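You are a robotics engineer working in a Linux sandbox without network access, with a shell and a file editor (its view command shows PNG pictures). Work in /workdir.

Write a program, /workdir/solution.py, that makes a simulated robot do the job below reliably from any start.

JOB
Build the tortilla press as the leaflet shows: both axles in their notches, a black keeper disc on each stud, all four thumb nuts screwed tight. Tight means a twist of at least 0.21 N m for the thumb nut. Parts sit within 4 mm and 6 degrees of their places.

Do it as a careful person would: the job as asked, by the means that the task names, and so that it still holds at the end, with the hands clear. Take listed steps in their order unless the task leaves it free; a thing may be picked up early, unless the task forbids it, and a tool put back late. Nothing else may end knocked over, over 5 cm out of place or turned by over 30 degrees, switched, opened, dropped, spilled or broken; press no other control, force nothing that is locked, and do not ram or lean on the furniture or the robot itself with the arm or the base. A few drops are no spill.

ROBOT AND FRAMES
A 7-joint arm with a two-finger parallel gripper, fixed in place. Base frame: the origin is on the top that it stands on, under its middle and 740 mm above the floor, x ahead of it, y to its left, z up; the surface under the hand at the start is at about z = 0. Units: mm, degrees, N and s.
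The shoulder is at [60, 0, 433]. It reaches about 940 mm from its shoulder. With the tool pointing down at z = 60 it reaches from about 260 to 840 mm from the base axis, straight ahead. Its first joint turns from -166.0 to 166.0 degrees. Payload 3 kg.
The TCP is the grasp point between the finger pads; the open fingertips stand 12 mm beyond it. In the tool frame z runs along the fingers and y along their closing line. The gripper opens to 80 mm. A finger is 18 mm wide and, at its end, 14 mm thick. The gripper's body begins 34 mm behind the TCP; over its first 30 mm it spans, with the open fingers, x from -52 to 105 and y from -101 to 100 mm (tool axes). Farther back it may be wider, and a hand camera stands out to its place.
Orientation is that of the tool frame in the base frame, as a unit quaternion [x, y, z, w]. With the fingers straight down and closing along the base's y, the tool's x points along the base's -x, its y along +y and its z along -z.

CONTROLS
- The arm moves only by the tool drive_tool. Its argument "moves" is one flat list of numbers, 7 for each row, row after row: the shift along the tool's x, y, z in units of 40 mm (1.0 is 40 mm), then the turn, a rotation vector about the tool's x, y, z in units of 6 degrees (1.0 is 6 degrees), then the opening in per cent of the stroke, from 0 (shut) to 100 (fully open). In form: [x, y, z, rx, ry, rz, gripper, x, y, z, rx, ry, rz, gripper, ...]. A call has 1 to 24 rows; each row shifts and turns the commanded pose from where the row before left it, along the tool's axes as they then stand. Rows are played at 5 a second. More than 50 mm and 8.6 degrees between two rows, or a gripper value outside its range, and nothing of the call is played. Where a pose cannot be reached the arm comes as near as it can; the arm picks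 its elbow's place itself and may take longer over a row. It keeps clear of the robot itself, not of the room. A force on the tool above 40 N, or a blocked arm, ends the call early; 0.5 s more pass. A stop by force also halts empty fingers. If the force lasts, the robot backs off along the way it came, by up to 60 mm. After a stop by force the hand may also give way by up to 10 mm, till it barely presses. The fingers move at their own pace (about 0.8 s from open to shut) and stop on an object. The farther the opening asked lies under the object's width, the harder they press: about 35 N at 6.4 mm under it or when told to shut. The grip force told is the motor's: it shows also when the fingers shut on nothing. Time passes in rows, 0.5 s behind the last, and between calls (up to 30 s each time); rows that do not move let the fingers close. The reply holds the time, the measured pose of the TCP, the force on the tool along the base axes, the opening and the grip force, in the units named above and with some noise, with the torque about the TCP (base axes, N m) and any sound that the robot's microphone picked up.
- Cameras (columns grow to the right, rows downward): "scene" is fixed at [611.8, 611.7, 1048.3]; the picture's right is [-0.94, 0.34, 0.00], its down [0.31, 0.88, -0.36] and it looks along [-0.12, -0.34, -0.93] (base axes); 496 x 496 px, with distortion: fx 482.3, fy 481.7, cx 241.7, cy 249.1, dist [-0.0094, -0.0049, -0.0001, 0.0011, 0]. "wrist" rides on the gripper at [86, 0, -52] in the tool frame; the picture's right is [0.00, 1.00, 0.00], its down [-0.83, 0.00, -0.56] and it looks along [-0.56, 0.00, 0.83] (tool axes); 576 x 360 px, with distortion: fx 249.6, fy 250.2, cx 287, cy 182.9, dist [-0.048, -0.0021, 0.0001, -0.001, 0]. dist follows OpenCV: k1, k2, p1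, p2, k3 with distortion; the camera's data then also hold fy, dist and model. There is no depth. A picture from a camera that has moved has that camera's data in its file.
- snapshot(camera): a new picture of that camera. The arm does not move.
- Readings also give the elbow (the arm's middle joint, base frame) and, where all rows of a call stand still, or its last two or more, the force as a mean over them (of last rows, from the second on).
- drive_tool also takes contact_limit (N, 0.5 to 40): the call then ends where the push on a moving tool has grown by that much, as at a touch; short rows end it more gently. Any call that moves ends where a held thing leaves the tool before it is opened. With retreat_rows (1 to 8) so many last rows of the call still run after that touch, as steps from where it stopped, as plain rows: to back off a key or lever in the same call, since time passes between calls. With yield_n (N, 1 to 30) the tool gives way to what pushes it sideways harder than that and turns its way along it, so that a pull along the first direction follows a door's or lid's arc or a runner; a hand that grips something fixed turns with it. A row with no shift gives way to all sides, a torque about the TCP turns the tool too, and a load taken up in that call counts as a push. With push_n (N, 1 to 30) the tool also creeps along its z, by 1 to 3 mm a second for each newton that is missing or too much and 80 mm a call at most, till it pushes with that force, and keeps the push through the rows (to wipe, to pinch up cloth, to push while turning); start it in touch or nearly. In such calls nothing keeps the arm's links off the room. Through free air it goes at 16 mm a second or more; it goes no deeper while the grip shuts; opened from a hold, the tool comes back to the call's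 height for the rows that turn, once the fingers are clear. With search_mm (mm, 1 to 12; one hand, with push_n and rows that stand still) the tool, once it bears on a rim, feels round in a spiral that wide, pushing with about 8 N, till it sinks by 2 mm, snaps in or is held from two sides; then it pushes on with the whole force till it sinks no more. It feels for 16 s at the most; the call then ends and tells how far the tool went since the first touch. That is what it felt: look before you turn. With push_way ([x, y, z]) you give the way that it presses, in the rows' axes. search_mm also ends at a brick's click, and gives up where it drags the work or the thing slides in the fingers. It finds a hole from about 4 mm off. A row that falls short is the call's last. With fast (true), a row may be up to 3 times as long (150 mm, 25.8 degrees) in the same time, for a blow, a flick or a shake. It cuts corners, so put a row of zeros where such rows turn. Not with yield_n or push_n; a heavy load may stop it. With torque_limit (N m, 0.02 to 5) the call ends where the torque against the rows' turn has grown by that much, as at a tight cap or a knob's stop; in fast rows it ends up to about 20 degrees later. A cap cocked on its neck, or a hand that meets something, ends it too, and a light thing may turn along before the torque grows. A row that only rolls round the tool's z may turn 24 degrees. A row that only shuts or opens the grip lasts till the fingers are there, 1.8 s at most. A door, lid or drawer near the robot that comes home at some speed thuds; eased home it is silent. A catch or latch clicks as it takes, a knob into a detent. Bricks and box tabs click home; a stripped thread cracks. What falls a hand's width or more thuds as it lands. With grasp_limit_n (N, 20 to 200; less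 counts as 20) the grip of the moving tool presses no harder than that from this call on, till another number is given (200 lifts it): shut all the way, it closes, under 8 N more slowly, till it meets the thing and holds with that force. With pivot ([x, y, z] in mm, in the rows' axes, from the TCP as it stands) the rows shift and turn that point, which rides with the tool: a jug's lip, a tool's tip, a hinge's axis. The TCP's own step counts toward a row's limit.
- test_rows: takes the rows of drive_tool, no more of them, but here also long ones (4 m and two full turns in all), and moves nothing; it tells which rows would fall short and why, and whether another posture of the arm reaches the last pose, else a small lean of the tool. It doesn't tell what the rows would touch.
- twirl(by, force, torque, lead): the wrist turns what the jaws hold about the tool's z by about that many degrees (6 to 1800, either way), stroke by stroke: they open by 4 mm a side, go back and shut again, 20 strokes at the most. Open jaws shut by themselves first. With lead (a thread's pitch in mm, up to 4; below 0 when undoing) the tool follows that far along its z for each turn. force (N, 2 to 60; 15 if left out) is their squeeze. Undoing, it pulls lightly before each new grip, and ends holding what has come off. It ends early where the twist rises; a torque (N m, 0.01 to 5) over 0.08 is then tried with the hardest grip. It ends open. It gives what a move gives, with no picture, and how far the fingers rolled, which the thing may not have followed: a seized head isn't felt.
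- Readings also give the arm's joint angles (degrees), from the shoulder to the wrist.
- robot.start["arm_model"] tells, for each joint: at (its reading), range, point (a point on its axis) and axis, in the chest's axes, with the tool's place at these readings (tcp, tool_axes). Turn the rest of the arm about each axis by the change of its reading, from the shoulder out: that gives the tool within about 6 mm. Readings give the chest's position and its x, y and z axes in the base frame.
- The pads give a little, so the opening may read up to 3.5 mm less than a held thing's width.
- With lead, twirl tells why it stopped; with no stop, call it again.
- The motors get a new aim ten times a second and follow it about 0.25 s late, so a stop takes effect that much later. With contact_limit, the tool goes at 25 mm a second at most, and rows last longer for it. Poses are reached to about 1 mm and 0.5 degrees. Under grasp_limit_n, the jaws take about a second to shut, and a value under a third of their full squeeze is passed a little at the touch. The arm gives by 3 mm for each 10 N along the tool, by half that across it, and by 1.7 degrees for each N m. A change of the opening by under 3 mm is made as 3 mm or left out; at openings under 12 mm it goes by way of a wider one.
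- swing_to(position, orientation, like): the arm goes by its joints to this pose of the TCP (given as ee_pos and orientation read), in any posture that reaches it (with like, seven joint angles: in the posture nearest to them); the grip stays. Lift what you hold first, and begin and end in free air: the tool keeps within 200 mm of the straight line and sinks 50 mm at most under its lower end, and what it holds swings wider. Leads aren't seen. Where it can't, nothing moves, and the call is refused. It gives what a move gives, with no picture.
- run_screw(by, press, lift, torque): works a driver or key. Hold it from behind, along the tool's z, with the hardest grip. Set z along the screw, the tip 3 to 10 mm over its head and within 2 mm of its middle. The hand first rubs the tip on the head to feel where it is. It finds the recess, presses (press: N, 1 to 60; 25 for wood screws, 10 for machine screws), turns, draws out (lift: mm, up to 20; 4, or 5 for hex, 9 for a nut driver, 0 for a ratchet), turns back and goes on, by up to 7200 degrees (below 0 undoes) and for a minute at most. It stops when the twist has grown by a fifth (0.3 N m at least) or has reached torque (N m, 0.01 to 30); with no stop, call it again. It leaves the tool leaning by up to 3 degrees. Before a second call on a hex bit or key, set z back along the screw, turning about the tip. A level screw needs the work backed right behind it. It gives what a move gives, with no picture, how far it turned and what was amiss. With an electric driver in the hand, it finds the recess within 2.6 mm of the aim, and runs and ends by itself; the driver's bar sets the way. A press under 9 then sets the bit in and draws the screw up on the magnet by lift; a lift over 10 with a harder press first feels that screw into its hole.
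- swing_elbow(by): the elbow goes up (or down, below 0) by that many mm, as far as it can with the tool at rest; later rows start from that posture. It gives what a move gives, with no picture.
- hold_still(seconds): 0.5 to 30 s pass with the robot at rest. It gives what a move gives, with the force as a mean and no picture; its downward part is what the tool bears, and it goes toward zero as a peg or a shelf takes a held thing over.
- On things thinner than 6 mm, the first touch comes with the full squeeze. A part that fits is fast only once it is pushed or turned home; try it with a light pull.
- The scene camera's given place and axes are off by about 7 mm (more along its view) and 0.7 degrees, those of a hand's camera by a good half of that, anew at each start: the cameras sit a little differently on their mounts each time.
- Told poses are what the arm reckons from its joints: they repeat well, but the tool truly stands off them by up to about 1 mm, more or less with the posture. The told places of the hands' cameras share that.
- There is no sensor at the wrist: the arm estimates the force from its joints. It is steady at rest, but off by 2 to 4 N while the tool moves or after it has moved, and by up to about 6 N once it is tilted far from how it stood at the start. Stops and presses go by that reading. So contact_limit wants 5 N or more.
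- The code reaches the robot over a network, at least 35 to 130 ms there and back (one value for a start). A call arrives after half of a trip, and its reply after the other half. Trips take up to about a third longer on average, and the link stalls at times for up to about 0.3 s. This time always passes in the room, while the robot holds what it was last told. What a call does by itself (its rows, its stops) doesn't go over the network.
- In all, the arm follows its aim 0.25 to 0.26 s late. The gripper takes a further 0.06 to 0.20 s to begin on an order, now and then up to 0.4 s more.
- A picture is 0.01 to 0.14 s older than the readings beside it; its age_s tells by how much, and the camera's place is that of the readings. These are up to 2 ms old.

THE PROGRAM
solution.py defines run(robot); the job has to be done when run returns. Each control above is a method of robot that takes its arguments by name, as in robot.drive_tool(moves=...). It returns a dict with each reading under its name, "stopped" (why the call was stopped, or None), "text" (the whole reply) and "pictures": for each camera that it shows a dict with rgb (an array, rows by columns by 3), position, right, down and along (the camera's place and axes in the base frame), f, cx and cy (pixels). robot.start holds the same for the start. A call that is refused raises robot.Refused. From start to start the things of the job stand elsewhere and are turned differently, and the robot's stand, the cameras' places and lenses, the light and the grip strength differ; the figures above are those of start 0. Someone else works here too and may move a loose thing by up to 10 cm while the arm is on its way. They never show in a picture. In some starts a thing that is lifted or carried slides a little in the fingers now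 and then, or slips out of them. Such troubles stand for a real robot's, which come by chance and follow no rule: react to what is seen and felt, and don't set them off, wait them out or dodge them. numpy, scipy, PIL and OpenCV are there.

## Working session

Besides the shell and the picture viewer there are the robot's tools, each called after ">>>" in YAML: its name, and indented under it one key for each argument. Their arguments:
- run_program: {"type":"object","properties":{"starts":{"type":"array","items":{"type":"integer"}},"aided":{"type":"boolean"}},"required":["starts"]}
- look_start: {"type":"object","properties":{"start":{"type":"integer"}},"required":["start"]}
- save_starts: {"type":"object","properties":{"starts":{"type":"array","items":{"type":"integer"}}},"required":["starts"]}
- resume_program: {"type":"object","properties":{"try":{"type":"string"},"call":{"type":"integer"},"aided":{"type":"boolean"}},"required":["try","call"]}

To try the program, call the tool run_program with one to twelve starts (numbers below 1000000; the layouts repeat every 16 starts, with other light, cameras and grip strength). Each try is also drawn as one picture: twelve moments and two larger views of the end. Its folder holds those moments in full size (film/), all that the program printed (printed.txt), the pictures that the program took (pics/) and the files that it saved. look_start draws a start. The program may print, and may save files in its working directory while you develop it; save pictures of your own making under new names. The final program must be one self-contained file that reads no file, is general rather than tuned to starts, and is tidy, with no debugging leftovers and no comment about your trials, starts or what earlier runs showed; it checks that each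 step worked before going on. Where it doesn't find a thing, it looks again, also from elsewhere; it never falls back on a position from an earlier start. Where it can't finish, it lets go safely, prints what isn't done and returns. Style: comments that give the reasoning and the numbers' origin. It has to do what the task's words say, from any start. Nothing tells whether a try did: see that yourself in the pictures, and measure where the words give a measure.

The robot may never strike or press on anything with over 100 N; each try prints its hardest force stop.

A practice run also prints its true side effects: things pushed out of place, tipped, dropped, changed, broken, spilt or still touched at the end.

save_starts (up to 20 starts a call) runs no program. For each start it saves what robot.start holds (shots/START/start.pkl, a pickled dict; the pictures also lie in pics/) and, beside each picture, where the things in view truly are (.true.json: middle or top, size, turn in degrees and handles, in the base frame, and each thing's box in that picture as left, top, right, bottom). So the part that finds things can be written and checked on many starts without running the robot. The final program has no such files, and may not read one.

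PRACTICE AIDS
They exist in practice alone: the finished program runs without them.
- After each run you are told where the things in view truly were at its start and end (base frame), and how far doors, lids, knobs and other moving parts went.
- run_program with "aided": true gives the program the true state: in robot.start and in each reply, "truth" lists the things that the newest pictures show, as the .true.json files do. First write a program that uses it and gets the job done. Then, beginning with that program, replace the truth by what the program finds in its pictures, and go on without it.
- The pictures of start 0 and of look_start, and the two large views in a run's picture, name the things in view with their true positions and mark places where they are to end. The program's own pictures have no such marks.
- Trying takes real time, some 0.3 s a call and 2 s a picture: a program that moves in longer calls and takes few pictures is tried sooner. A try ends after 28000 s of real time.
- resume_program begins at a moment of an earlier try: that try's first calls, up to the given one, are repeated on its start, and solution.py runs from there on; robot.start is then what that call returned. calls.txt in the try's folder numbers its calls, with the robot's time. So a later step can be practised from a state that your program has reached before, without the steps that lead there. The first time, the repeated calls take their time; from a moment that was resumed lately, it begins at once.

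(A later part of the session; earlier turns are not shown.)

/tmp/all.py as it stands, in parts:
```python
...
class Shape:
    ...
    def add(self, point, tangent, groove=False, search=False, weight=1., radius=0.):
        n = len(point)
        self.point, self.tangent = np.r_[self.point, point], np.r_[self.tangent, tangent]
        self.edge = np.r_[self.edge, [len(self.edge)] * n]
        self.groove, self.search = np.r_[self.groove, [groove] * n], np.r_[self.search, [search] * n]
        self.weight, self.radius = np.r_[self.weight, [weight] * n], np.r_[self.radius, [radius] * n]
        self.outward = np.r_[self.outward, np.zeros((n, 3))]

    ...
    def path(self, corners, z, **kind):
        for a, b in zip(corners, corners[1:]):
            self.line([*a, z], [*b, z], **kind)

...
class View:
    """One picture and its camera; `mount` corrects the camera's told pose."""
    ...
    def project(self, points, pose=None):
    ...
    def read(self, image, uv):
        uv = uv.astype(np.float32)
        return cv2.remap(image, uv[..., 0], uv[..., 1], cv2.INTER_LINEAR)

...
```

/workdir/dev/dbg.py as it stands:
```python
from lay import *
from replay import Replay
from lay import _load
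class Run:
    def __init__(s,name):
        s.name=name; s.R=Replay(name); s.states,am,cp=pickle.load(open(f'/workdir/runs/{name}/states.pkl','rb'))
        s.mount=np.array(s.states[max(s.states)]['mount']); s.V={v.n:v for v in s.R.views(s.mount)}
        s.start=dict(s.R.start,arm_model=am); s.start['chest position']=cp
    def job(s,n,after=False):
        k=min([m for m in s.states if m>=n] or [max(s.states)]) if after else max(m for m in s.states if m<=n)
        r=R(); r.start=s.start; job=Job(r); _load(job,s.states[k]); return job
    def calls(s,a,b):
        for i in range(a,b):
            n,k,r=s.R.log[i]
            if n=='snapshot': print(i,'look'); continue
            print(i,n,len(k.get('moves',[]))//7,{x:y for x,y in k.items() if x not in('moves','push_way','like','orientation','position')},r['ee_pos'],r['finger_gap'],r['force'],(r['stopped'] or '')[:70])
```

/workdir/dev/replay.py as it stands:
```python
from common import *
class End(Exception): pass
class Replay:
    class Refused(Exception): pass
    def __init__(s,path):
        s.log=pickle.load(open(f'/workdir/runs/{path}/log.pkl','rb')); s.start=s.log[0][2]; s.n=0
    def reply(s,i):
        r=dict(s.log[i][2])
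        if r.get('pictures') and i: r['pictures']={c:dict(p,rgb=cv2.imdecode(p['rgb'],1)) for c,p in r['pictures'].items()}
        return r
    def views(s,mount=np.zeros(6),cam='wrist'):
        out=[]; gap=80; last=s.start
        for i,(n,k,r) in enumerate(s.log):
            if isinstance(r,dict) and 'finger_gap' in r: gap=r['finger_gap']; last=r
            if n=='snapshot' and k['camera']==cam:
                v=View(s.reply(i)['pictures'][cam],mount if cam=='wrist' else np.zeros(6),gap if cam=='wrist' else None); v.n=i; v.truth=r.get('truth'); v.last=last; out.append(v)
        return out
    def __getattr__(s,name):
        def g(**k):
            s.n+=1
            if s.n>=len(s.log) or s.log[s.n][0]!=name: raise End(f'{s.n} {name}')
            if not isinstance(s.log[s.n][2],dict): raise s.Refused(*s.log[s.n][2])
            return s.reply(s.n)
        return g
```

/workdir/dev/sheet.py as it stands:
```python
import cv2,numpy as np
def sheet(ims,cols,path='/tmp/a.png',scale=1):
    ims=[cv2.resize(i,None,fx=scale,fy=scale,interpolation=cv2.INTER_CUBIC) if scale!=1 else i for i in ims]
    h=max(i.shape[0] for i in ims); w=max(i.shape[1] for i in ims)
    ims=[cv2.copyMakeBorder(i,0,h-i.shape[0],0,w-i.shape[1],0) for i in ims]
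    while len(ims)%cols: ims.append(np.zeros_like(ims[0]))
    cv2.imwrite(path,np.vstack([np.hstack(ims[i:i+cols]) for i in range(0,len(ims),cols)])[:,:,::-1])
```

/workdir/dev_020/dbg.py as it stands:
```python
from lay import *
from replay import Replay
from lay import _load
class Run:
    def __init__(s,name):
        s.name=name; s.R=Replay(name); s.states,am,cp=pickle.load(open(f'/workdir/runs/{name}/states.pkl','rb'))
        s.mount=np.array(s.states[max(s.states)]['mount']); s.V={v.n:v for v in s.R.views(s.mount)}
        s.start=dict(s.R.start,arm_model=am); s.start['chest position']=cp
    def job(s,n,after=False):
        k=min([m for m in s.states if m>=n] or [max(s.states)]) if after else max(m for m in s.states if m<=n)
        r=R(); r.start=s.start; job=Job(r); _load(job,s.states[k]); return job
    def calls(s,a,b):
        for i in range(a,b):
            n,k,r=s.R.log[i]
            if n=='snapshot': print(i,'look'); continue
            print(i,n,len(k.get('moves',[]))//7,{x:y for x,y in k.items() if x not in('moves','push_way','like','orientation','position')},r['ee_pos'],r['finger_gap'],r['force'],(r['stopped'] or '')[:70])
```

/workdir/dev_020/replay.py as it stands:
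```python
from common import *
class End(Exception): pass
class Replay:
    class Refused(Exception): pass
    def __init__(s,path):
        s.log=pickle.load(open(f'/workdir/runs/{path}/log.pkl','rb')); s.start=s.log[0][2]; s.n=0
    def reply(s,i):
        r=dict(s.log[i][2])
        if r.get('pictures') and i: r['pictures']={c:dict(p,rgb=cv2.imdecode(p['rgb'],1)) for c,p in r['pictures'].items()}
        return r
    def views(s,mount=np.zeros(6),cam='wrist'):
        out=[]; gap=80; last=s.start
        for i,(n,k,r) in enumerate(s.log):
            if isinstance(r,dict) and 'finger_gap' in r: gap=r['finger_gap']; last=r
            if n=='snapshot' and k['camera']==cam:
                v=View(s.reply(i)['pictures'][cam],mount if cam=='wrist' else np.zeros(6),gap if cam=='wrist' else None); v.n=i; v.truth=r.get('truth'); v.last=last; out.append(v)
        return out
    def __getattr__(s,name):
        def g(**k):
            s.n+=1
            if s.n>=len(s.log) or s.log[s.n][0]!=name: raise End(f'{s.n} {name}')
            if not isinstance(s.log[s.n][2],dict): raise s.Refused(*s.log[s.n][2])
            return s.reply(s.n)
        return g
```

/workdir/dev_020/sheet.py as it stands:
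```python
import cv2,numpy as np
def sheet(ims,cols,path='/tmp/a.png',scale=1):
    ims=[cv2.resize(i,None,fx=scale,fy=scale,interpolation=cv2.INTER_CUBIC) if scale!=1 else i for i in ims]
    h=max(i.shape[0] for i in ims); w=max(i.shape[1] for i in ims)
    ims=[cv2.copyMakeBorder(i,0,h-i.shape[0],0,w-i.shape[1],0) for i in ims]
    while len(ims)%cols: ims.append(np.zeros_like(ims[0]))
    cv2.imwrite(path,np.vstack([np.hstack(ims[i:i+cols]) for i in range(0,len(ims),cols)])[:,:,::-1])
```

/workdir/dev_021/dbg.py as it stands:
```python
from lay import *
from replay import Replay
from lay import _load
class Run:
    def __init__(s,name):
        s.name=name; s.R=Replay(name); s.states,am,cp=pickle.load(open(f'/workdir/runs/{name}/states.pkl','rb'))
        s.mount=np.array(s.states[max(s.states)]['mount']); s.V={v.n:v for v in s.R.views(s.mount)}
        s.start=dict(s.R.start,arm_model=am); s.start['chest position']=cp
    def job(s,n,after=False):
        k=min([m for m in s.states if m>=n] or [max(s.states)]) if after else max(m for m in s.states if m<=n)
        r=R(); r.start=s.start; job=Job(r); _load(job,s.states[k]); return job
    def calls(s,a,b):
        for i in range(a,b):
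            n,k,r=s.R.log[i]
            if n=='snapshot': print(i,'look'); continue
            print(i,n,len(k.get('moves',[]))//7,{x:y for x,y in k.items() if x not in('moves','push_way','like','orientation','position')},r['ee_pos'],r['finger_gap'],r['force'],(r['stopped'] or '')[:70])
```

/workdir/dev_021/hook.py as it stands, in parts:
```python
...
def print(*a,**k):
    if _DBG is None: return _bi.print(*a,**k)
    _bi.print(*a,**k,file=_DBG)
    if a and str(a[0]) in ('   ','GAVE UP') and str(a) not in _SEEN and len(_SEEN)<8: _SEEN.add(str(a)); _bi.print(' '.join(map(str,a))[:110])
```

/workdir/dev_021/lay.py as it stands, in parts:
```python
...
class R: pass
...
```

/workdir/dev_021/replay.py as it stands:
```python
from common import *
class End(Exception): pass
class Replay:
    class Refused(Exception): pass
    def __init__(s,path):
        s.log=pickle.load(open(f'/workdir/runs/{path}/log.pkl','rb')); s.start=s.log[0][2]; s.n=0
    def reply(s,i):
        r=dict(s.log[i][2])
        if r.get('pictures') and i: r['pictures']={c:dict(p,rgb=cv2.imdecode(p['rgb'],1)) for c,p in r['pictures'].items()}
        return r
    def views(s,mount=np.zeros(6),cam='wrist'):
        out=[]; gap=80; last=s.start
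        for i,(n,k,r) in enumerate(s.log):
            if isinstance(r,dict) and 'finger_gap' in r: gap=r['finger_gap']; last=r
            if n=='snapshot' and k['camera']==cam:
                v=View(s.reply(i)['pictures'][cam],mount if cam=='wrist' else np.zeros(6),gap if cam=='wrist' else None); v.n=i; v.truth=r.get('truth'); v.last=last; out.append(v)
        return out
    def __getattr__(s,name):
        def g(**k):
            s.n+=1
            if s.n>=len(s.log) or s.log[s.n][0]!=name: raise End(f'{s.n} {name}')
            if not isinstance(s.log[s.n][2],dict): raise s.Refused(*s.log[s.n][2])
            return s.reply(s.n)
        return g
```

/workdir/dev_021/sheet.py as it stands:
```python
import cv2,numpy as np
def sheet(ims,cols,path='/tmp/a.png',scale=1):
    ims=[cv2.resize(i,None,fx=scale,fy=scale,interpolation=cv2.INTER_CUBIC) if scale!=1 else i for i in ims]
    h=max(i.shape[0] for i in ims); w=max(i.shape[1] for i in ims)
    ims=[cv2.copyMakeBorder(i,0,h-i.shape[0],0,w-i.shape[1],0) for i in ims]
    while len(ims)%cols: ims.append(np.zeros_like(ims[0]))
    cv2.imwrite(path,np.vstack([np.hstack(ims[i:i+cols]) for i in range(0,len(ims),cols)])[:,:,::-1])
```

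View /workdir/runs/024_start48/film.png

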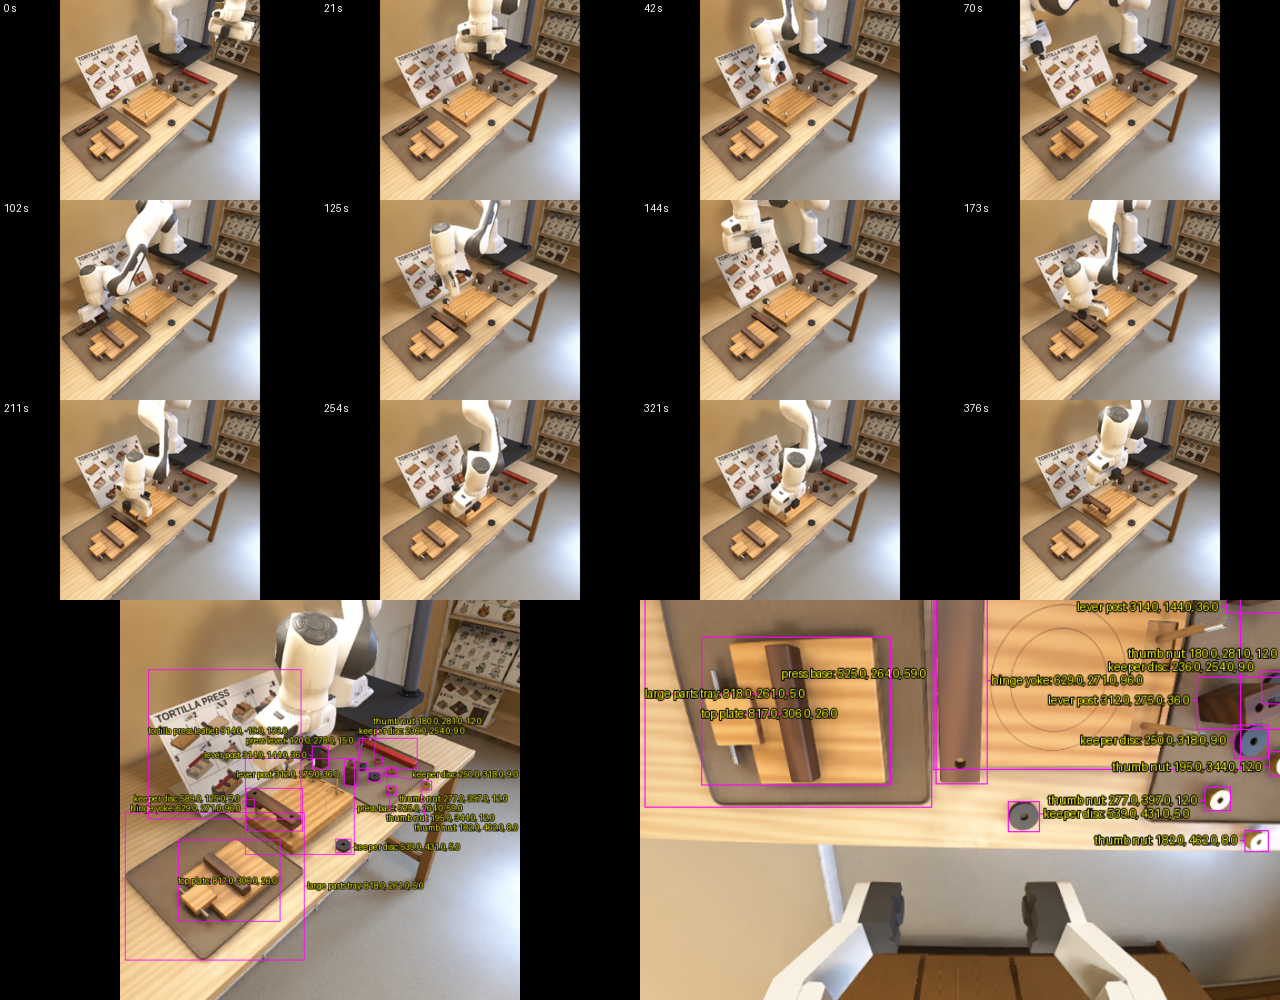

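```bash
cd /workdir/runs; for s in 50 51; do echo "=== $s"; grep -A26 INJECTED 024_start$s/debug.txt | grep -v "^  base\|searched\|untangled\|stop " | cut -c1-230 | head -70; done
```

```text
=== 50
  INJECTED post
    the post slipped out of the fingers
  hunt post [18.0, 360.0, 189.0] [([8.0, 356.0, 31.0], [0.0, -0.0, 1.0], 0.97, 483), ([8.0, 356.0, 31.0], [0.0, -0.0, 1.0], 0.97, 483), ([8.0, 356.0, 31.0], [0.0, -0.0, 1.0], 0.97, 483)]
  plan post cost 3.3 open 42 [0.0, 2.0, 57.0, 0.0, 0.0, 90.0] [0.0, 0.0, 0.0] tilt 0
  take [8.2, 356.9, -0.1] -166.0 score 0.95 last 0.92 tilt 0.0
  gap 31.9 34.3 [0.3, 0.0, 0.2, -0.1, -0.1, -0.2]
  grip [-0.5, 0.0, 0.2, 0.3, -0.5, 0.6] 0.75 2 31.9
  INJECTED post
    the post slipped out of the fingers
  hunt post [350.0, 348.0, 189.0] [([302.0, 308.0, 24.0], [-0.98, -0.22, 0.01], 0.63, 481), ([302.0, 308.0, 24.0], [-0.98, -0.21, 0.01], 0.62, 481), ([302.0, 308.0, 24.0], [0.98, 0.21, 0.01], 0.59, 489)]
  plan post cost 4.0 open 42 [0.0, 2.0, 57.0, 0.0, 0.0, 90.0] [0.0, 0.0, 0.0] tilt 0
  take [510.7, 122.2, -0.0] 90.2 score 0.94 last 0.89 tilt 0.0
  gap 31.9 34.9 [0.2, -0.1, 0.0, -0.0, 0.1, 0.3]
  grip [-0.2, -0.1, -0.2, 0.4, 0.3, 0.1] 0.78 2 31.9
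  grip [0.2, 0.0, 0.1, -0.4, -0.7, -0.7] 0.71 2 31.9
  grip [0.0, 0.0, 0.0, -0.0, -0.0, -0.0] 0.69 2 31.9
  lowered [0.7, -0.0, -4.1, 0.0, 0.3, 0.1] h 4.1 [-1.1, -0.8, -1.4]
  rocked [0.3, 0.2, -3.9, -0.0, 0.6, 0.1] [-1.1, -0.9, 5.0]
  rocked [0.1, 0.2, -3.7, 0.2, 0.6, -0.1] [-1.4, 1.2, 4.7]
  rocked [0.0, 0.0, -3.7, 0.1, 0.7, -0.1] [0.0, -1.2, 3.4]
  grip [-0.0, 0.0, -0.1, -0.1, 0.1, -0.0] 0.67 2 31.9
  grip [-0.0, -0.0, 0.0, 0.0, -0.0, 0.1] 0.64 2 31.9
  grip [-0.0, 0.0, 0.0, -0.0, -0.0, -0.0] 0.65 2 31.9
  lowered [0.7, 0.4, -0.7, 0.0, 0.2, 0.1] h 0.7 [-1.4, -1.3, -0.4]
[179]   base [0.1, 0.3, 0.6, 0.0, -0.1, 0.1] 0.80 0.79
  placed [0.2, -0.8, 0.6, -0.3, -0.5, -0.7] 0.76
[181] lever post 2
[181]     there is no room for the fingers at the post
=== 51
  INJECTED yoke
    the yoke slipped out of the fingers
[53]   hunt yoke [658.0, 318.0, 136.0] [([718.0, 318.0, 17.0], [-0.01, 0.0, 1.0], 0.65, 1072), ([718.0, 318.0, 17.0], [0.01, -0.0, 1.0], 0.65, 1072), ([718.0, 317.0, 17.0], [0.02, 0.0, -1.0], 0.84, 486)]
  plan yoke cost 9.1 open 63 [0.0, 58.0, 22.0, 0.0, 0.0, 0.0] [0.0, 0.0, 0.0] tilt 0
  take [717.4, 317.2, 4.0] -178.9 score 0.51 last 0.55 tilt 0.0
  gap 63.7 0.4 [0.3, -0.8, -16.1, 0.4, -0.0, -0.3]
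    the fingers did not get round the yoke
[69]   plan yoke cost 8.9 open 63 [0.0, -58.0, 22.0, 0.0, 0.0, 0.0] [0.0, 0.0, 0.0] tilt 0
  take [718.4, 317.9, 3.9] -178.9 score 0.56 last 0.53 tilt 0.0
  gap 63.5 0.0 [0.2, -0.6, -16.2, -0.4, 0.1, -0.0]
    the fingers did not get round the yoke
[77]   plan yoke cost 13.9 open 63 [0.0, 58.0, 24.0, -31.0, 0.0, 177.0] [0.0, -0.0, -0.0] tilt 20
  take [717.8, 317.8, 4.1] -179.0 score 0.52 last 0.48 tilt 0.0
  gap 63.5 0.0 [-0.4, 0.3, -17.6, 0.2, -0.2, -0.0]
    the fingers did not get round the yoke
[85]   plan yoke cost 13.6 open 63 [0.0, 58.0, 24.0, 0.0, -20.0, 0.0] [0.0, 0.0, 0.0] tilt 20
  take [714.1, 319.9, 3.9] -177.6 score 0.61 last 0.54 tilt 0.0
  gap 63.5 0.0 [-0.2, -0.3, -17.3, -0.1, 0.1, 0.4]
    the fingers did not get round the yoke
[93]   plan yoke cost 23.0 open 63 [0.0, -58.0, 22.0, 0.0, 0.0, 0.0] [0.0, 0.0, 0.0] tilt 0
  take [714.8, 319.6, 4.0] -177.7 score 0.51 last 0.51 tilt 0.1
--
  INJECTED plate
    the plate slipped out of the fingers
[255]   hunt plate [554.0, 328.0, 162.0] [([554.0, 336.0, 66.0], [-0.08, -0.0, 1.0], 0.8, 966)]
  hunt lever [554.0, 328.0, 162.0] []
  hunt lever [554.0, 328.0, 0.0] []
  plan plate cost 19.5 open 45 [8.0, 0.0, 43.0, 0.0, 0.0, -90.0] [-20.0, 0.0, 0.0] tilt 15
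  take [555.5, 335.6, 44.9] 179.9 score 0.72 last 0.79 tilt 4.9
  gap 29.7 28.7 [-0.1, 0.5, -0.9, 0.4, -0.1, 0.1]
  grip [-0.2, 0.8, 3.7, 6.9, 0.2, -0.2] 0.75 47 26.7
  grip [0.3, -0.5, 0.5, -2.3, -0.0, 0.0] 0.76 2 26.2
  grip [-0.0, 0.0, 0.0, -0.0, 0.0, -0.0] 0.73 2 26.2
  lowered [0.0, 0.5, -14.2, 0.4, -0.2, 0.1] h 14.2 [-1.9, -0.3, -3.7]
```

```bash
cd /workdir/dev; python - <<'E'
from sheet import *
import glob
ims=[]
for s in (49,50,51,55,58,59,60,63):
    f=sorted(glob.glob(f'/workdir/runs/024_start{s}/film/*.png'))[-1]
    im=cv2.imread(f)[:,:,::-1]; print(s,im.shape); ims.append(im)
sheet(ims,4)
E
```

```text
49 (400, 640, 3)
50 (400, 640, 3)
51 (400, 640, 3)
55 (400, 640, 3)
58 (400, 640, 3)
59 (400, 640, 3)
60 (400, 640, 3)
63 (400, 640, 3)
```

View /tmp/a.png

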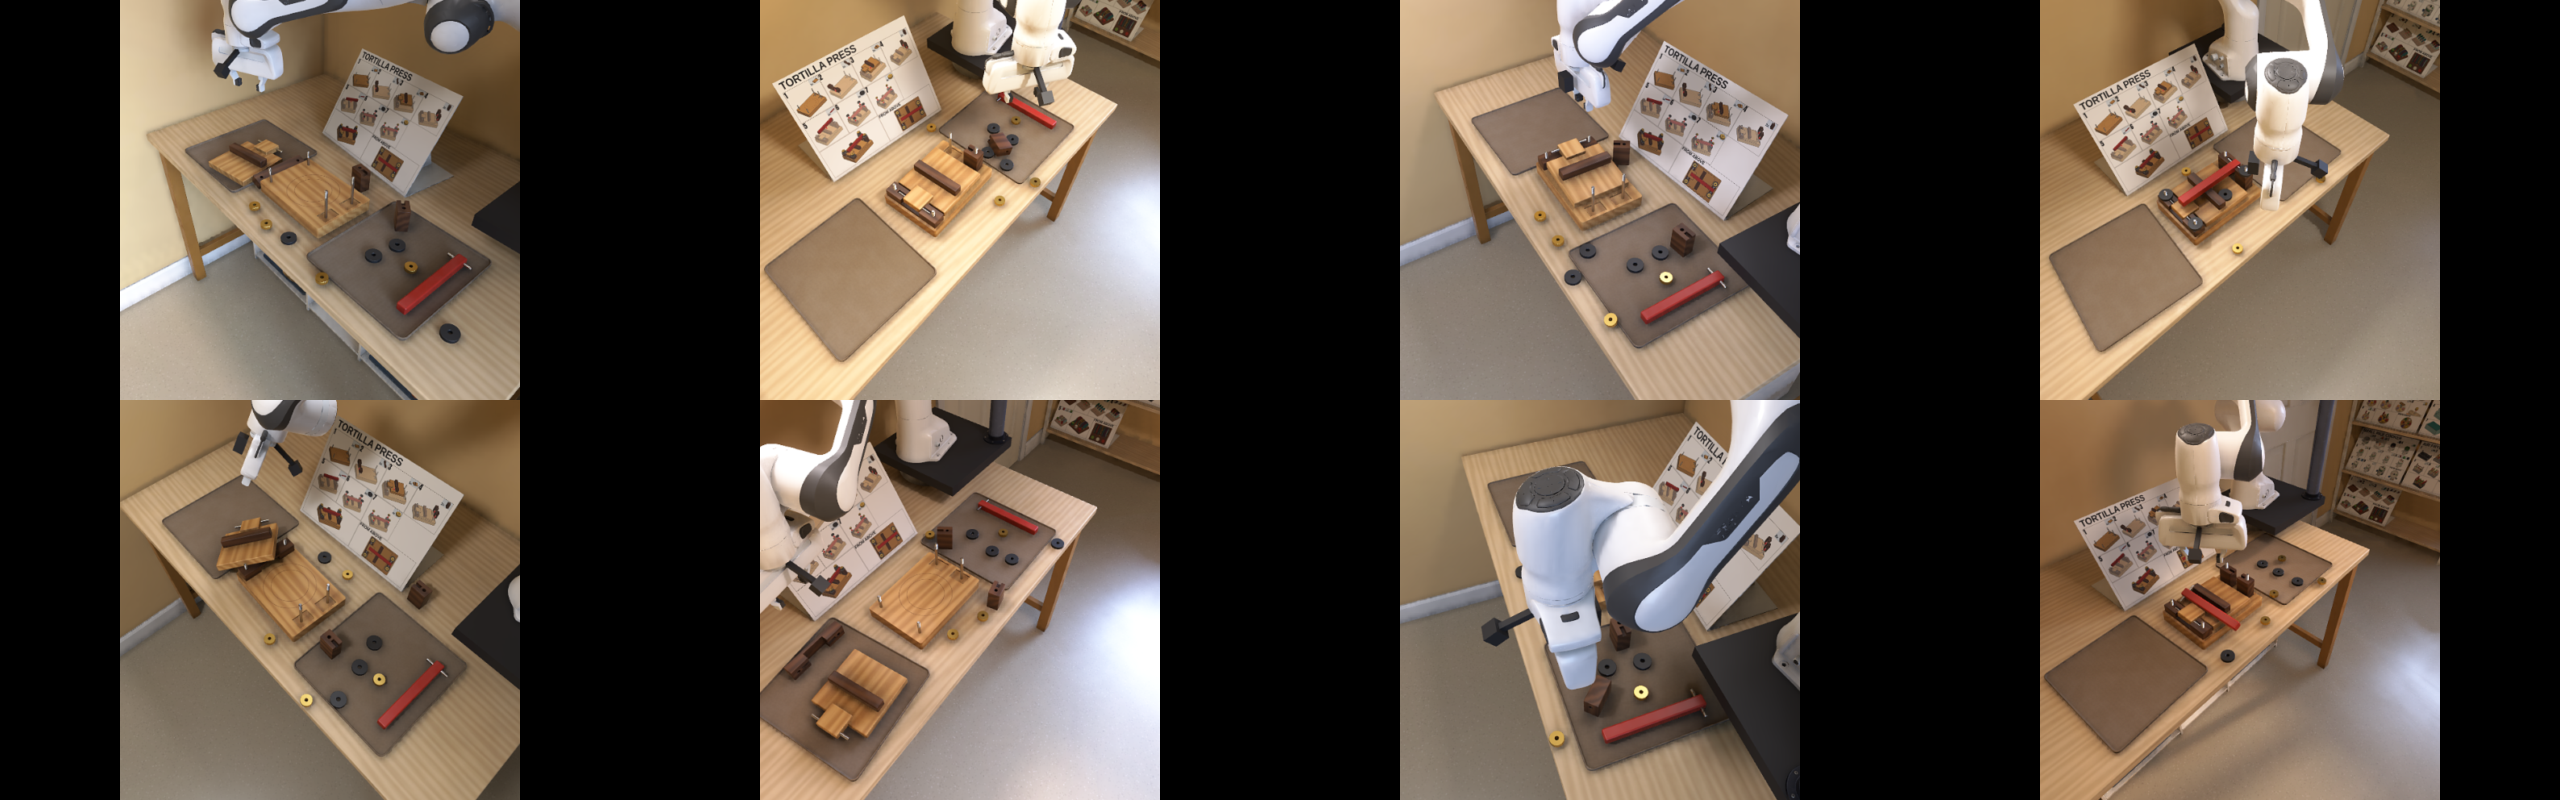

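```bash
cd /workdir/runs; f(){ grep -v "^  base\|searched\|untangled\|stop \|^  grip\|rocked\|\[\]$" 024_start$1/debug.txt | sed -E 's/(hunt [a-z]+ [^(]*\([^)]*\)).*/\1/' | cut -c1-150; }; echo 51; f 51 | grep -A60 "INJECTED plate" | sed -n '7,22p'; echo 58; f 58 | grep -A12 "INJECTED plate"; echo 59; f 59 | grep -A8 "INJECTED yoke"; echo 60; f 60 | grep -A200 "INJECTED post" | sed -n '1,36p'; echo 63; f 63 | grep -A6 "INJECTED lever"; echo 55; f 55 | grep -A9 "INJECTED disc" | tail -12
```

```text
51
  lowered [0.0, 0.5, -14.2, 0.4, -0.2, 0.1] h 14.2 [-1.9, -0.3, -3.7]
  felt None [2.6, 2.4, -14.1, 0.5, -0.0, -2.2]
  lowered [-0.8, 0.5, -14.5, 0.1, -0.1, 0.3] h 14.6 [-0.6, 0.7, -1.1]
  felt None [-0.7, 0.8, -13.5, 0.7, -0.2, 0.7]
  lowered [-0.4, 0.1, -15.1, -0.2, -0.2, 0.1] h 15.1 [0.7, -0.5, -1.6]
  felt None [-0.2, 3.5, -14.5, -0.1, -0.0, 2.2]
    the plate would not go into its place
[333]   grip [-0.5, 0.1, 1.0, 0.9, 0.5, 0.2] 0.72 2 26.2
    there is no clear way for the arm
[334]   grip [-0.0, 0.0, -0.0, -0.0, 0.0, -0.0] 0.73 2 26.2
    there is no clear way for the arm
[335]   grip [-0.0, -0.0, -0.0, -0.0, 0.0, 0.0] 0.75 2 26.2
    there is no clear way for the arm
[336]   grip [-0.0, -0.0, 0.0, -0.0, -0.0, -0.0] 0.73 2 26.2
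    there is no clear way for the arm
[337]   grip [0.0, -0.0, -0.0, -0.0, -0.0, 0.0] 0.74 2 26.2
58
  INJECTED plate
    the plate slipped out of the fingers
[122]   hunt plate [686.0, 396.0, 152.0] [([736.0, 383.0, 57.0], [0.29, 0.19, 0.94], 0.83, 930)
  plan plate cost 40.7 open 48 [8.0, 24.0, 48.0, -31.0, -31.0, -86.0] [-25.0, -0.0, -0.0] tilt 50
  take [728.8, 383.8, 35.7] 144.5 score 0.72 last 0.75 tilt 20.1
  gap 28.8 19.8 [-2.0, 0.6, -1.5, 0.4, -0.0, -0.0]
    the plate slipped out of the fingers
  hunt plate [724.0, 393.0, 66.0] [([721.0, 386.0, 60.0], [0.28, 0.24, 0.93], 0.76, 988)
  plan plate cost 29.5 open 38 [8.0, 24.0, 39.0, -31.0, -31.0, -86.0] [-5.0, -0.0, -0.0] tilt 33
  take [713.8, 386.1, 39.3] 138.2 score 0.85 last 0.86 tilt 21.5
  gap 27.2 19.5 [0.1, -0.4, 0.4, 0.4, -0.2, 0.1]
    there is no clear way for the arm
[158]   grip [-0.0, -0.0, -0.0, -0.0, -0.0, 0.0] 0.62 47 26.0
59
  INJECTED yoke
    the yoke slipped out of the fingers
[93]   hunt yoke [640.0, 340.0, 136.0] [([676.0, 352.0, 24.0], [-0.99, 0.02, -0.13], 0.78, 710)
  plan yoke cost 109.5 open 63 [0.0, -58.0, 24.0, 0.0, -85.0, 0.0] [0.0, 0.0, 0.0] tilt 13
  take [663.2, 350.4, 26.4] 10.2 score 0.71 last 0.74 tilt 82.1
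  gap 52.8 31.7 [0.0, 0.4, -0.4, -0.4, 0.3, -0.2]
  lowered [-1.2, 0.1, 0.7, -0.3, 0.1, -0.0] h -0.8 [-0.1, -1.2, 0.1]
  hunt yoke [493.0, 225.0, 18.0] [([494.0, 237.0, 18.0], [-1.0, 0.0, -0.02], 0.66, 782)
  plan yoke cost 110.6 open 63 [0.0, -58.0, 24.0, 0.0, -75.0, 0.0] [0.0, -0.0, 0.0] tilt 16
60
  INJECTED post
    the post slipped out of the fingers
[93]   hunt post [356.0, 321.0, 189.0] [([283.0, 300.0, 22.0], [1.0, -0.02, -0.06], 0.78, 364)
  plan post cost 20.6 open 56 [0.0, 0.0, 54.0, 97.0, -0.0, 152.0] [-0.0, -0.0, -0.0] tilt 29
    the post is not where it was
[104]   hunt post [314.0, 308.0, 24.0] [([284.0, 301.0, 24.0], [0.99, -0.03, -0.12], 0.67, 452)
  plan post cost 46.4 open 56 [0.0, 0.0, 54.0, 97.0, -0.0, 152.0] [-0.0, -0.0, -0.0] tilt 32
    the post is not where it was
[114]   hunt post [315.0, 308.0, 27.0] [([284.0, 300.0, 24.0], [0.99, -0.03, -0.13], 0.67, 452)
  plan post cost 64.2 open 56 [0.0, 0.0, 54.0, 97.0, -0.0, 152.0] [-0.0, -0.0, -0.0] tilt 32
    the post is not where it was
[124]   hunt post [315.0, 308.0, 28.0] [([285.0, 300.0, 25.0], [0.99, -0.03, -0.14], 0.64, 453)
  plan post cost 101.1 open 56 [0.0, 0.0, 43.0, 143.0, -0.0, 110.0] [-0.0, 0.0, 0.0] tilt 7
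  take [314.7, 307.7, 25.5] 14.2 score 0.73 last 0.72 tilt 85.2
  gap 45.9 23.3 [0.1, 0.1, 0.8, 0.4, -0.1, -0.3]
  lowered [-0.1, 0.5, -0.5, -0.1, 0.0, 0.1] h 0.5 [-0.6, -2.5, 1.2]
  hunt post [171.0, 395.0, 21.0] [([149.0, 417.0, 19.0], [1.0, -0.0, -0.02], 0.68, 463)
  plan post cost 101.2 open 56 [0.0, 0.0, 43.0, 143.0, -0.0, 110.0] [-0.0, 0.0, 0.0] tilt 14
  take [171.4, 394.6, 20.3] -45.0 score 0.80 last 0.74 tilt 89.7
  gap 45.9 22.9 [-0.0, -0.3, 0.3, -0.1, -0.2, 0.2]
  hunt post [203.0, 371.0, 29.0] [([180.0, 396.0, 25.0], [-0.98, 0.01, 0.19], 0.72, 501)
  plan post cost 11.1 open 56 [0.0, 0.0, 43.0, -83.0, 0.0, 160.0] [-0.0, -0.0, -0.0] tilt 24
  take [157.9, 418.3, 19.6] -45.7 score 0.69 last 0.71 tilt 79.6
  gap 45.9 22.5 [-0.2, 0.1, -0.8, 0.1, 0.2, 0.3]
  lowered [-0.3, -0.4, -0.5, -0.0, -0.0, -0.1] h 0.1 [1.9, 2.4, 0.7]
  hunt post [261.0, 242.0, 4.0] [([261.0, 242.0, 35.0], [-0.01, -0.0, -1.0], 0.81, 403)
  plan post cost 11.5 open 56 [0.0, 0.0, 57.0, -31.0, 0.0, 177.0] [0.0, -0.0, -0.0] tilt 20
  take [-35.9, 273.3, -0.0] -94.3 score 0.76 last 0.72 tilt 0.0
  gap 45.9 22.9 [-0.3, -0.3, 0.3, 0.2, 0.2, -0.4]
  INJECTED post
    the post slipped out of the fingers
  hunt post [354.0, 377.0, 189.0] [([327.0, 381.0, 25.0], [0.95, -0.01, 0.31], 0.76, 341)
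  hunt post [333.0, 327.0, -0.0] [([345.0, 439.0, 40.0], [0.31, -0.79, -0.52], 0.78, 369)
  hunt post [329.0, 487.0, 0.0] [([311.0, 565.0, 9.0], [0.8, 0.36, -0.48], 0.7, 412)
  plan post cost 121.0 open 42 [0.0, 9.0, 10.0, -107.0, 107.0, 34.0] [0.0, 0.0, 0.0] tilt 35
  take [260.8, 242.6, 67.9] -90.3 score 0.80 last 0.74 tilt 0.5
63
  INJECTED lever
    the lever slipped out of the fingers
  hunt lever [534.0, 289.0, 172.0] [([589.0, 322.0, 69.0], [0.01, -0.08, 1.0], 0.76, 522)
    there is no room for the fingers at the lever
  hunt lever [586.0, 323.0, 0.0] [([589.0, 322.0, 72.0], [0.01, -0.45, 0.89], 0.82, 430)
    there is no room for the fingers at the lever
[323]   hunt lever [584.0, 322.0, 62.0] [([589.0, 322.0, 72.0], [0.01, -0.45, 0.89], 0.82, 654)
55
[465] keeper disc on tall stud 2
--
  INJECTED disc
    the disc slipped out of the fingers
[477]   hunt disc [409.0, -356.0, 162.0] [([421.0, -405.0, 60.0], [-0.04, -0.01, 1.0], 0.83, 171)
    there is no room for the fingers at the disc
  hunt disc [421.0, -405.0, 0.0] [([563.0, -446.0, 14.0], [-0.71, 0.14, 0.69], 0.86, 223)
  plan disc cost 32.7 open 50 [0.0, 0.0, 18.0, -5.0, -20.0, -30.0] [0.0, 0.0, -0.0] tilt 28
    the disc is not where it was
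[492]   hunt disc [560.0, -446.0, 11.0] [([420.0, -405.0, 60.0], [-0.01, 0.01, 1.0], 0.77, 146)
    there is no room for the fingers at the disc
  hunt disc [421.0, -405.0, 0.0] [([566.0, -444.0, 12.0], [-0.16, 0.71, 0.69], 0.85, 223)
```

```bash
cd /workdir/dev; cat > n1.py <<'E'
import pickle,glob,numpy as np,os
for d in sorted(glob.glob('/workdir/runs/0[12]*')):
    if not os.path.exists(d+'/log.pkl'): continue
    L=pickle.load(open(d+'/log.pkl','rb'))
    for i,(n,k,r) in enumerate(L):
        if isinstance(r,dict) and r.get('stopped') and 'left the tool' in r['stopped']:
            j=i-1
            while j>0 and not (L[j][0]=='drive_tool' and L[j][1]['moves'][6]==0 and L[j-1][2].get('gripper_force',0)<5): j-=1
            g=L[j][2]
            print(d[-11:],i,'width',g['finger_gap'],'z at grip',g['ee_pos'][2],'z',r['ee_pos'][2],'moved',round(np.hypot(*(np.subtract(r['ee_pos'],g['ee_pos'])[:2]))))
E
python n1.py
```

```text
020_start16 223 width 37.8 z at grip 18.2 z 161.0 moved 129
020_start28 81 width 25.8 z at grip 40.8 z 182.3 moved 45
020_start28 192 width 38.2 z at grip 17.9 z 160.7 moved 132
020_start28 338 width 28.6 z at grip 22.0 z 147.9 moved 0
020_start30 145 width 31.9 z at grip 61.4 z 86.3 moved 1
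020_start30 359 width 31.9 z at grip 60.9 z 194.3 moved 29
021_start33 67 width 29.2 z at grip 47.5 z 182.3 moved 163
021_start34 83 width 29.6 z at grip 53.4 z 61.6 moved 12
021_start34 95 width 29.6 z at grip 53.1 z 60.4 moved 25
021_start37 132 width 32.0 z at grip 60.9 z 212.8 moved 151
021_start45 212 width 24.8 z at grip 19.7 z 177.1 moved 67
021_start46 59 width 29.8 z at grip 51.2 z 58.5 moved 25
021_start46 71 width 29.3 z at grip 51.1 z 56.0 moved 10
023_start38 95 width 31.9 z at grip 61.6 z 86.0 moved 0
023_start38 313 width 28.6 z at grip 21.3 z 165.3 moved 249
024_start55 121 width 26.1 z at grip 38.0 z 156.9 moved 1
024_start58 137 width 28.8 z at grip 89.7 z 104.8 moved 1
024_start63 107 width 26.0 z at grip 40.2 z 163.7 moved 1
```

```bash
cd /workdir/dev; cat replay.py | head -30; cat > w1.py <<'E'
from dbg import *
ims=[]
for s,ns,c in ((50,(150,160),(302,308,24)),(60,(93,104),(284,300,22)),(48,(46,56),(703,253,16)),(59,(93,101),(676,352,24))):
    U=Run(f'024_start{s}')
    if s==50:
        i=[i for i,(n,k,r) in enumerate(U.R.log) if isinstance(r,dict) and r.get('finger_gap',9)<1][-1]; ns=(i,i+14)
    vs=[U.V[n] for n in U.V if ns[0]<=n<=ns[1]][:4]
    vs+=[vs[-1]]*(4-len(vs))
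    for v in vs:
        u=v.project(np.array(c,float)); h=60
        ims.append(cv2.getRectSubPix(v.rgb,(2*h,2*h),tuple(map(float,u))))
sheet(ims,8,scale=2)
E
python w1.py
```

```text
from common import *
class End(Exception): pass
class Replay:
    class Refused(Exception): pass
        s.log=pickle.load(open(f'/workdir/runs/{path}/log.pkl','rb')); s.start=s.log[0][2]; s.n=0
    def reply(s,i):
        r=dict(s.log[i][2])
        if r.get('pictures') and i: r['pictures']={c:dict(p,rgb=cv2.imdecode(p['rgb'],1)) for c,p in r['pictures'].items()}
        return r
    def views(s,mount=np.zeros(6),cam='wrist'):
        out=[]; gap=80; last=s.start
        for i,(n,k,r) in enumerate(s.log):
            if isinstance(r,dict) and 'finger_gap' in r: gap=r['finger_gap']; last=r
            if n=='snapshot' and k['camera']==cam:
                v=View(s.reply(i)['pictures'][cam],mount if cam=='wrist' else np.zeros(6),gap if cam=='wrist' else None); v.n=i; v.truth=r.get('truth'); v.last=last; out.append(v)
        return out
    def __getattr__(s,name):
        def g(**k):
            s.n+=1
            if s.n>=len(s.log) or s.log[s.n][0]!=name: raise End(f'{s.n} {name}')
            if not isinstance(s.log[s.n][2],dict): raise s.Refused(*s.log[s.n][2])
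            return s.reply(s.n)
        return g
```

View /tmp/a.png

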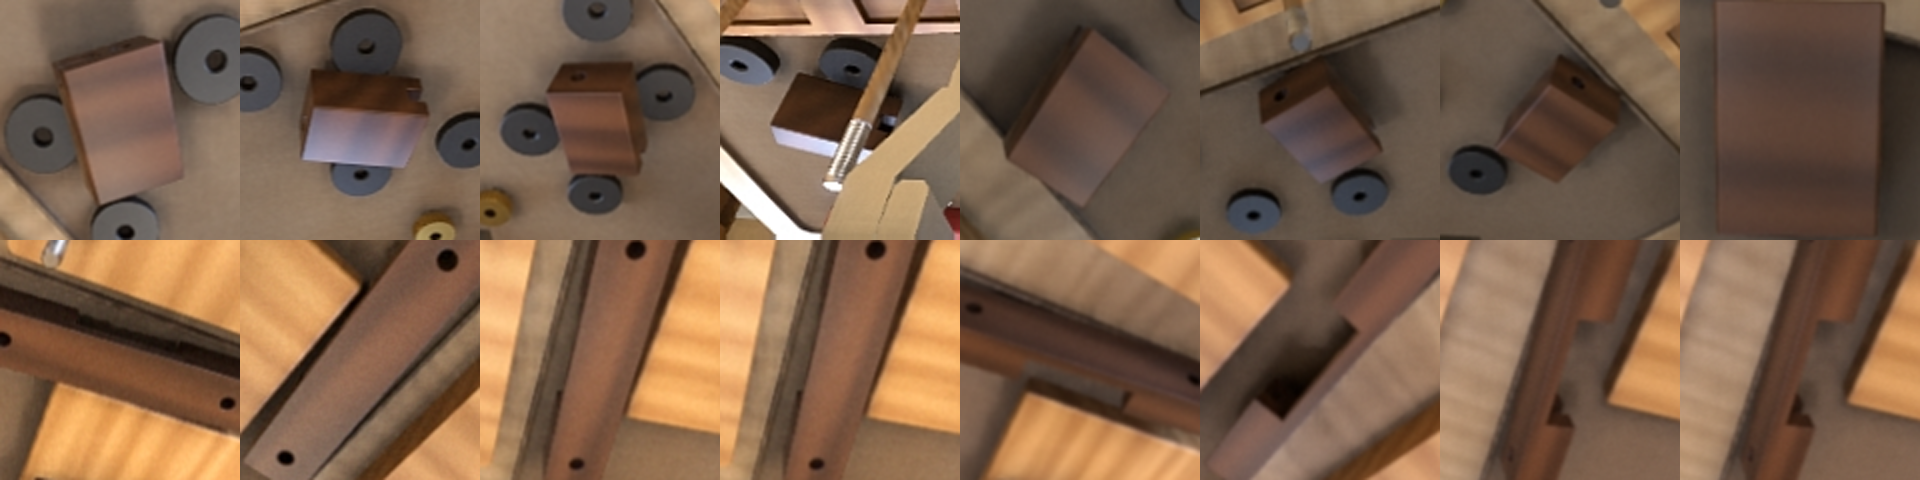

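```bash
cd /workdir/dev; cat > w2.py <<'E'
from dbg import *
import re
cases=[]
for name in [os.path.basename(d) for d in sorted(glob.glob('/workdir/runs/024_*'))]+['023_start38']+sys.argv[1:]:
    txt=open(f'/workdir/runs/{name}/debug.txt').read(); U=None
    for m in re.finditer(r'the (\w+) slipped out of the fingers\n\[(\d+)\] (?:  untangled[^\n]*\n)*  hunt (\w+) (\[[^\]]*\]) ([^\n]*)',txt):
        U=U or Run(name); n=int(m[2]); ns=[k for k in U.V if k>n][:3]
        pics=[(U.R.reply(k)['pictures']['wrist'],U.V[k].last['finger_gap']) for k in ns]
        for p,g in pics: p['rgb']=np.array(p['rgb'])
        cases.append(dict(name=name,n=n,kind=m[1],centre=np.array(eval(m[4])),state=U.states[n],start={k:v for k,v in U.start.items()},pics=pics,mount=U.mount))
        print(len(cases)-1,name,n,m[1],m[4],m[5][:60])
pickle.dump(cases,open('/tmp/hunts.pkl','wb'))
E
python w2.py
```

```text
0 024_start48 46 yoke [664.0, 258.0, 136.0] [([703.0, 253.0, 16.0], [-0.0, 0.0, 1.0], 0.65, 1044), ([703
1 024_start49 50 yoke [646.0, 376.0, 135.0] [([790.0, 536.0, 28.0], [-0.72, -0.15, -0.68], 0.7, 738), ([
2 024_start50 112 post [18.0, 360.0, 189.0] [([8.0, 356.0, 31.0], [0.0, -0.0, 1.0], 0.97, 483), ([8.0, 3
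3 024_start50 137 post [350.0, 348.0, 189.0] [([302.0, 308.0, 24.0], [-0.98, -0.22, 0.01], 0.63, 481), ([
4 024_start51 53 yoke [658.0, 318.0, 136.0] [([718.0, 318.0, 17.0], [-0.01, 0.0, 1.0], 0.65, 1072), ([71
5 024_start51 255 plate [554.0, 328.0, 162.0] [([554.0, 336.0, 66.0], [-0.08, -0.0, 1.0], 0.8, 966)]
6 024_start55 82 plate [392.0, -491.0, 173.0] [([387.0, -490.0, 88.0], [-0.32, 0.0, 0.95], 0.77, 948), ([3
7 024_start55 122 plate [380.0, -730.0, 80.0] [([381.0, -732.0, 25.0], [0.01, 0.0, 1.0], 0.81, 1017)]
8 024_start55 167 post [375.0, -285.0, 189.0] [([365.0, -284.0, 38.0], [-0.39, -0.0, 0.92], 0.84, 499), ([
9 024_start55 232 post [301.0, -281.0, 189.0] [([303.0, -216.0, 27.0], [0.01, 1.0, -0.03], 0.76, 460), ([3
10 024_start55 351 lever [423.0, -327.0, 172.0] [([519.0, -254.0, 19.0], [-0.05, 0.03, 1.0], 0.75, 624), ([5
11 024_start55 438 disc [562.0, -259.0, 62.0] [([559.0, -259.0, 4.0], [-0.0, 0.01, 1.0], 0.95, 261), ([559
12 024_start55 477 disc [409.0, -356.0, 162.0] [([421.0, -405.0, 60.0], [-0.04, -0.01, 1.0], 0.83, 171), ([
13 024_start56 148 lever [120.0, 382.0, 172.0] [([123.0, 382.0, 14.0], [0.0, 0.05, 1.0], 0.77, 668), ([123.
14 024_start56 204 disc [577.0, 226.0, 106.0] []
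15 024_start56 227 disc [498.0, 277.0, 152.0] [([373.0, 299.0, 5.0], [-0.01, 0.03, 1.0], 0.9, 243), ([373.
16 024_start57 56 yoke [762.0, 227.0, 136.0] [([762.0, 221.0, 34.0], [0.13, 0.17, 0.98], 0.9, 1048), ([76
17 024_start57 127 plate [568.0, 281.0, 168.0] [([571.0, 286.0, 89.0], [-0.32, -0.02, 0.95], 0.74, 950), ([
18 024_start57 235 post [415.0, 235.0, 78.0] [([548.0, 245.0, 96.0], [-1.0, 0.01, -0.02], 0.73, 509), ([5
19 024_start58 48 yoke [823.0, 278.0, 135.0] [([743.0, 222.0, 18.0], [-0.07, 0.05, 1.0], 0.6, 1043), ([74
20 024_start58 122 plate [686.0, 396.0, 152.0] [([736.0, 383.0, 57.0], [0.29, 0.19, 0.94], 0.83, 930), ([72
21 024_start58 138 plate [724.0, 393.0, 66.0] [([721.0, 386.0, 60.0], [0.28, 0.24, 0.93], 0.76, 988), ([72
22 024_start59 51 disc [408.0, 241.0, 150.0] [([407.0, 243.0, 4.0], [0.0, 0.01, 1.0], 0.93, 261), ([407.0
23 024_start59 93 yoke [640.0, 340.0, 136.0] [([676.0, 352.0, 24.0], [-0.99, 0.02, -0.13], 0.78, 710), ([
24 024_start60 93 post [356.0, 321.0, 189.0] [([283.0, 300.0, 22.0], [1.0, -0.02, -0.06], 0.78, 364), ([2
25 024_start60 211 post [354.0, 377.0, 189.0] []
26 024_start61 81 plate [788.0, 362.0, 86.0] [([792.0, 361.0, 26.0], [0.02, 0.0, 1.0], 0.73, 972)]
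27 024_start61 261 disc [332.0, 284.0, 142.0] []
28 024_start63 108 plate [824.0, 321.0, 79.0] [([824.0, 323.0, 25.0], [0.01, -0.0, 1.0], 0.83, 986)]
29 024_start63 129 plate [752.0, 323.0, 168.0] [([777.0, 330.0, 28.0], [0.02, -0.03, 1.0], 0.86, 973)]
30 024_start63 198 post [455.0, 186.0, 188.0] [([501.0, 126.0, 15.0], [1.0, 0.03, -0.02], 0.78, 453), ([50
31 024_start63 307 lever [534.0, 289.0, 172.0] [([589.0, 322.0, 69.0], [0.01, -0.08, 1.0], 0.76, 522), ([58
32 023_start38 96 post [255.0, 271.0, 51.0] [([253.0, 271.0, 35.0], [0.0, -0.0, 1.0], 0.83, 530), ([253.
33 023_start38 314 nut [333.0, 368.0, 155.0] [([308.0, 365.0, 13.0], [0.23, -0.31, 0.92], 0.79, 199), ([3
```

```bash
cd /workdir/dev; cat > w3.py <<'E'
from dbg import *
from scipy.ndimage import gaussian_filter
C=pickle.load(open('/tmp/hunts.pkl','rb'))
def cells(rgb):
    r,g,b=np.moveaxis(np.log(rgb+15),-1,0)
    return tuple(np.clip(v,0,47).astype(int) for v in ((r-g)*28+12,(g-b)*28+12,(g-2.7)*12))
ims=[]
for i in (0,1,3,9,18,24,25,12):
    c=C[i]; views=[View(p,c['mount'],g) for p,g in c['pics']]
    H=np.zeros((48,48,48))
    for v in views: np.add.at(H,cells(v.smooth[v.free>0]),1)
    H=gaussian_filter(H/H.sum(),(.7,.7,1.))
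    v=views[1]; d=H[cells(v.smooth)]
    p=1/(1+d/6e-4)
    ims+=[v.rgb,np.uint8(np.dstack([p*255]*3))]
sheet(ims,4,scale=.75)
E
python w3.py
```

```text
(no output)
```

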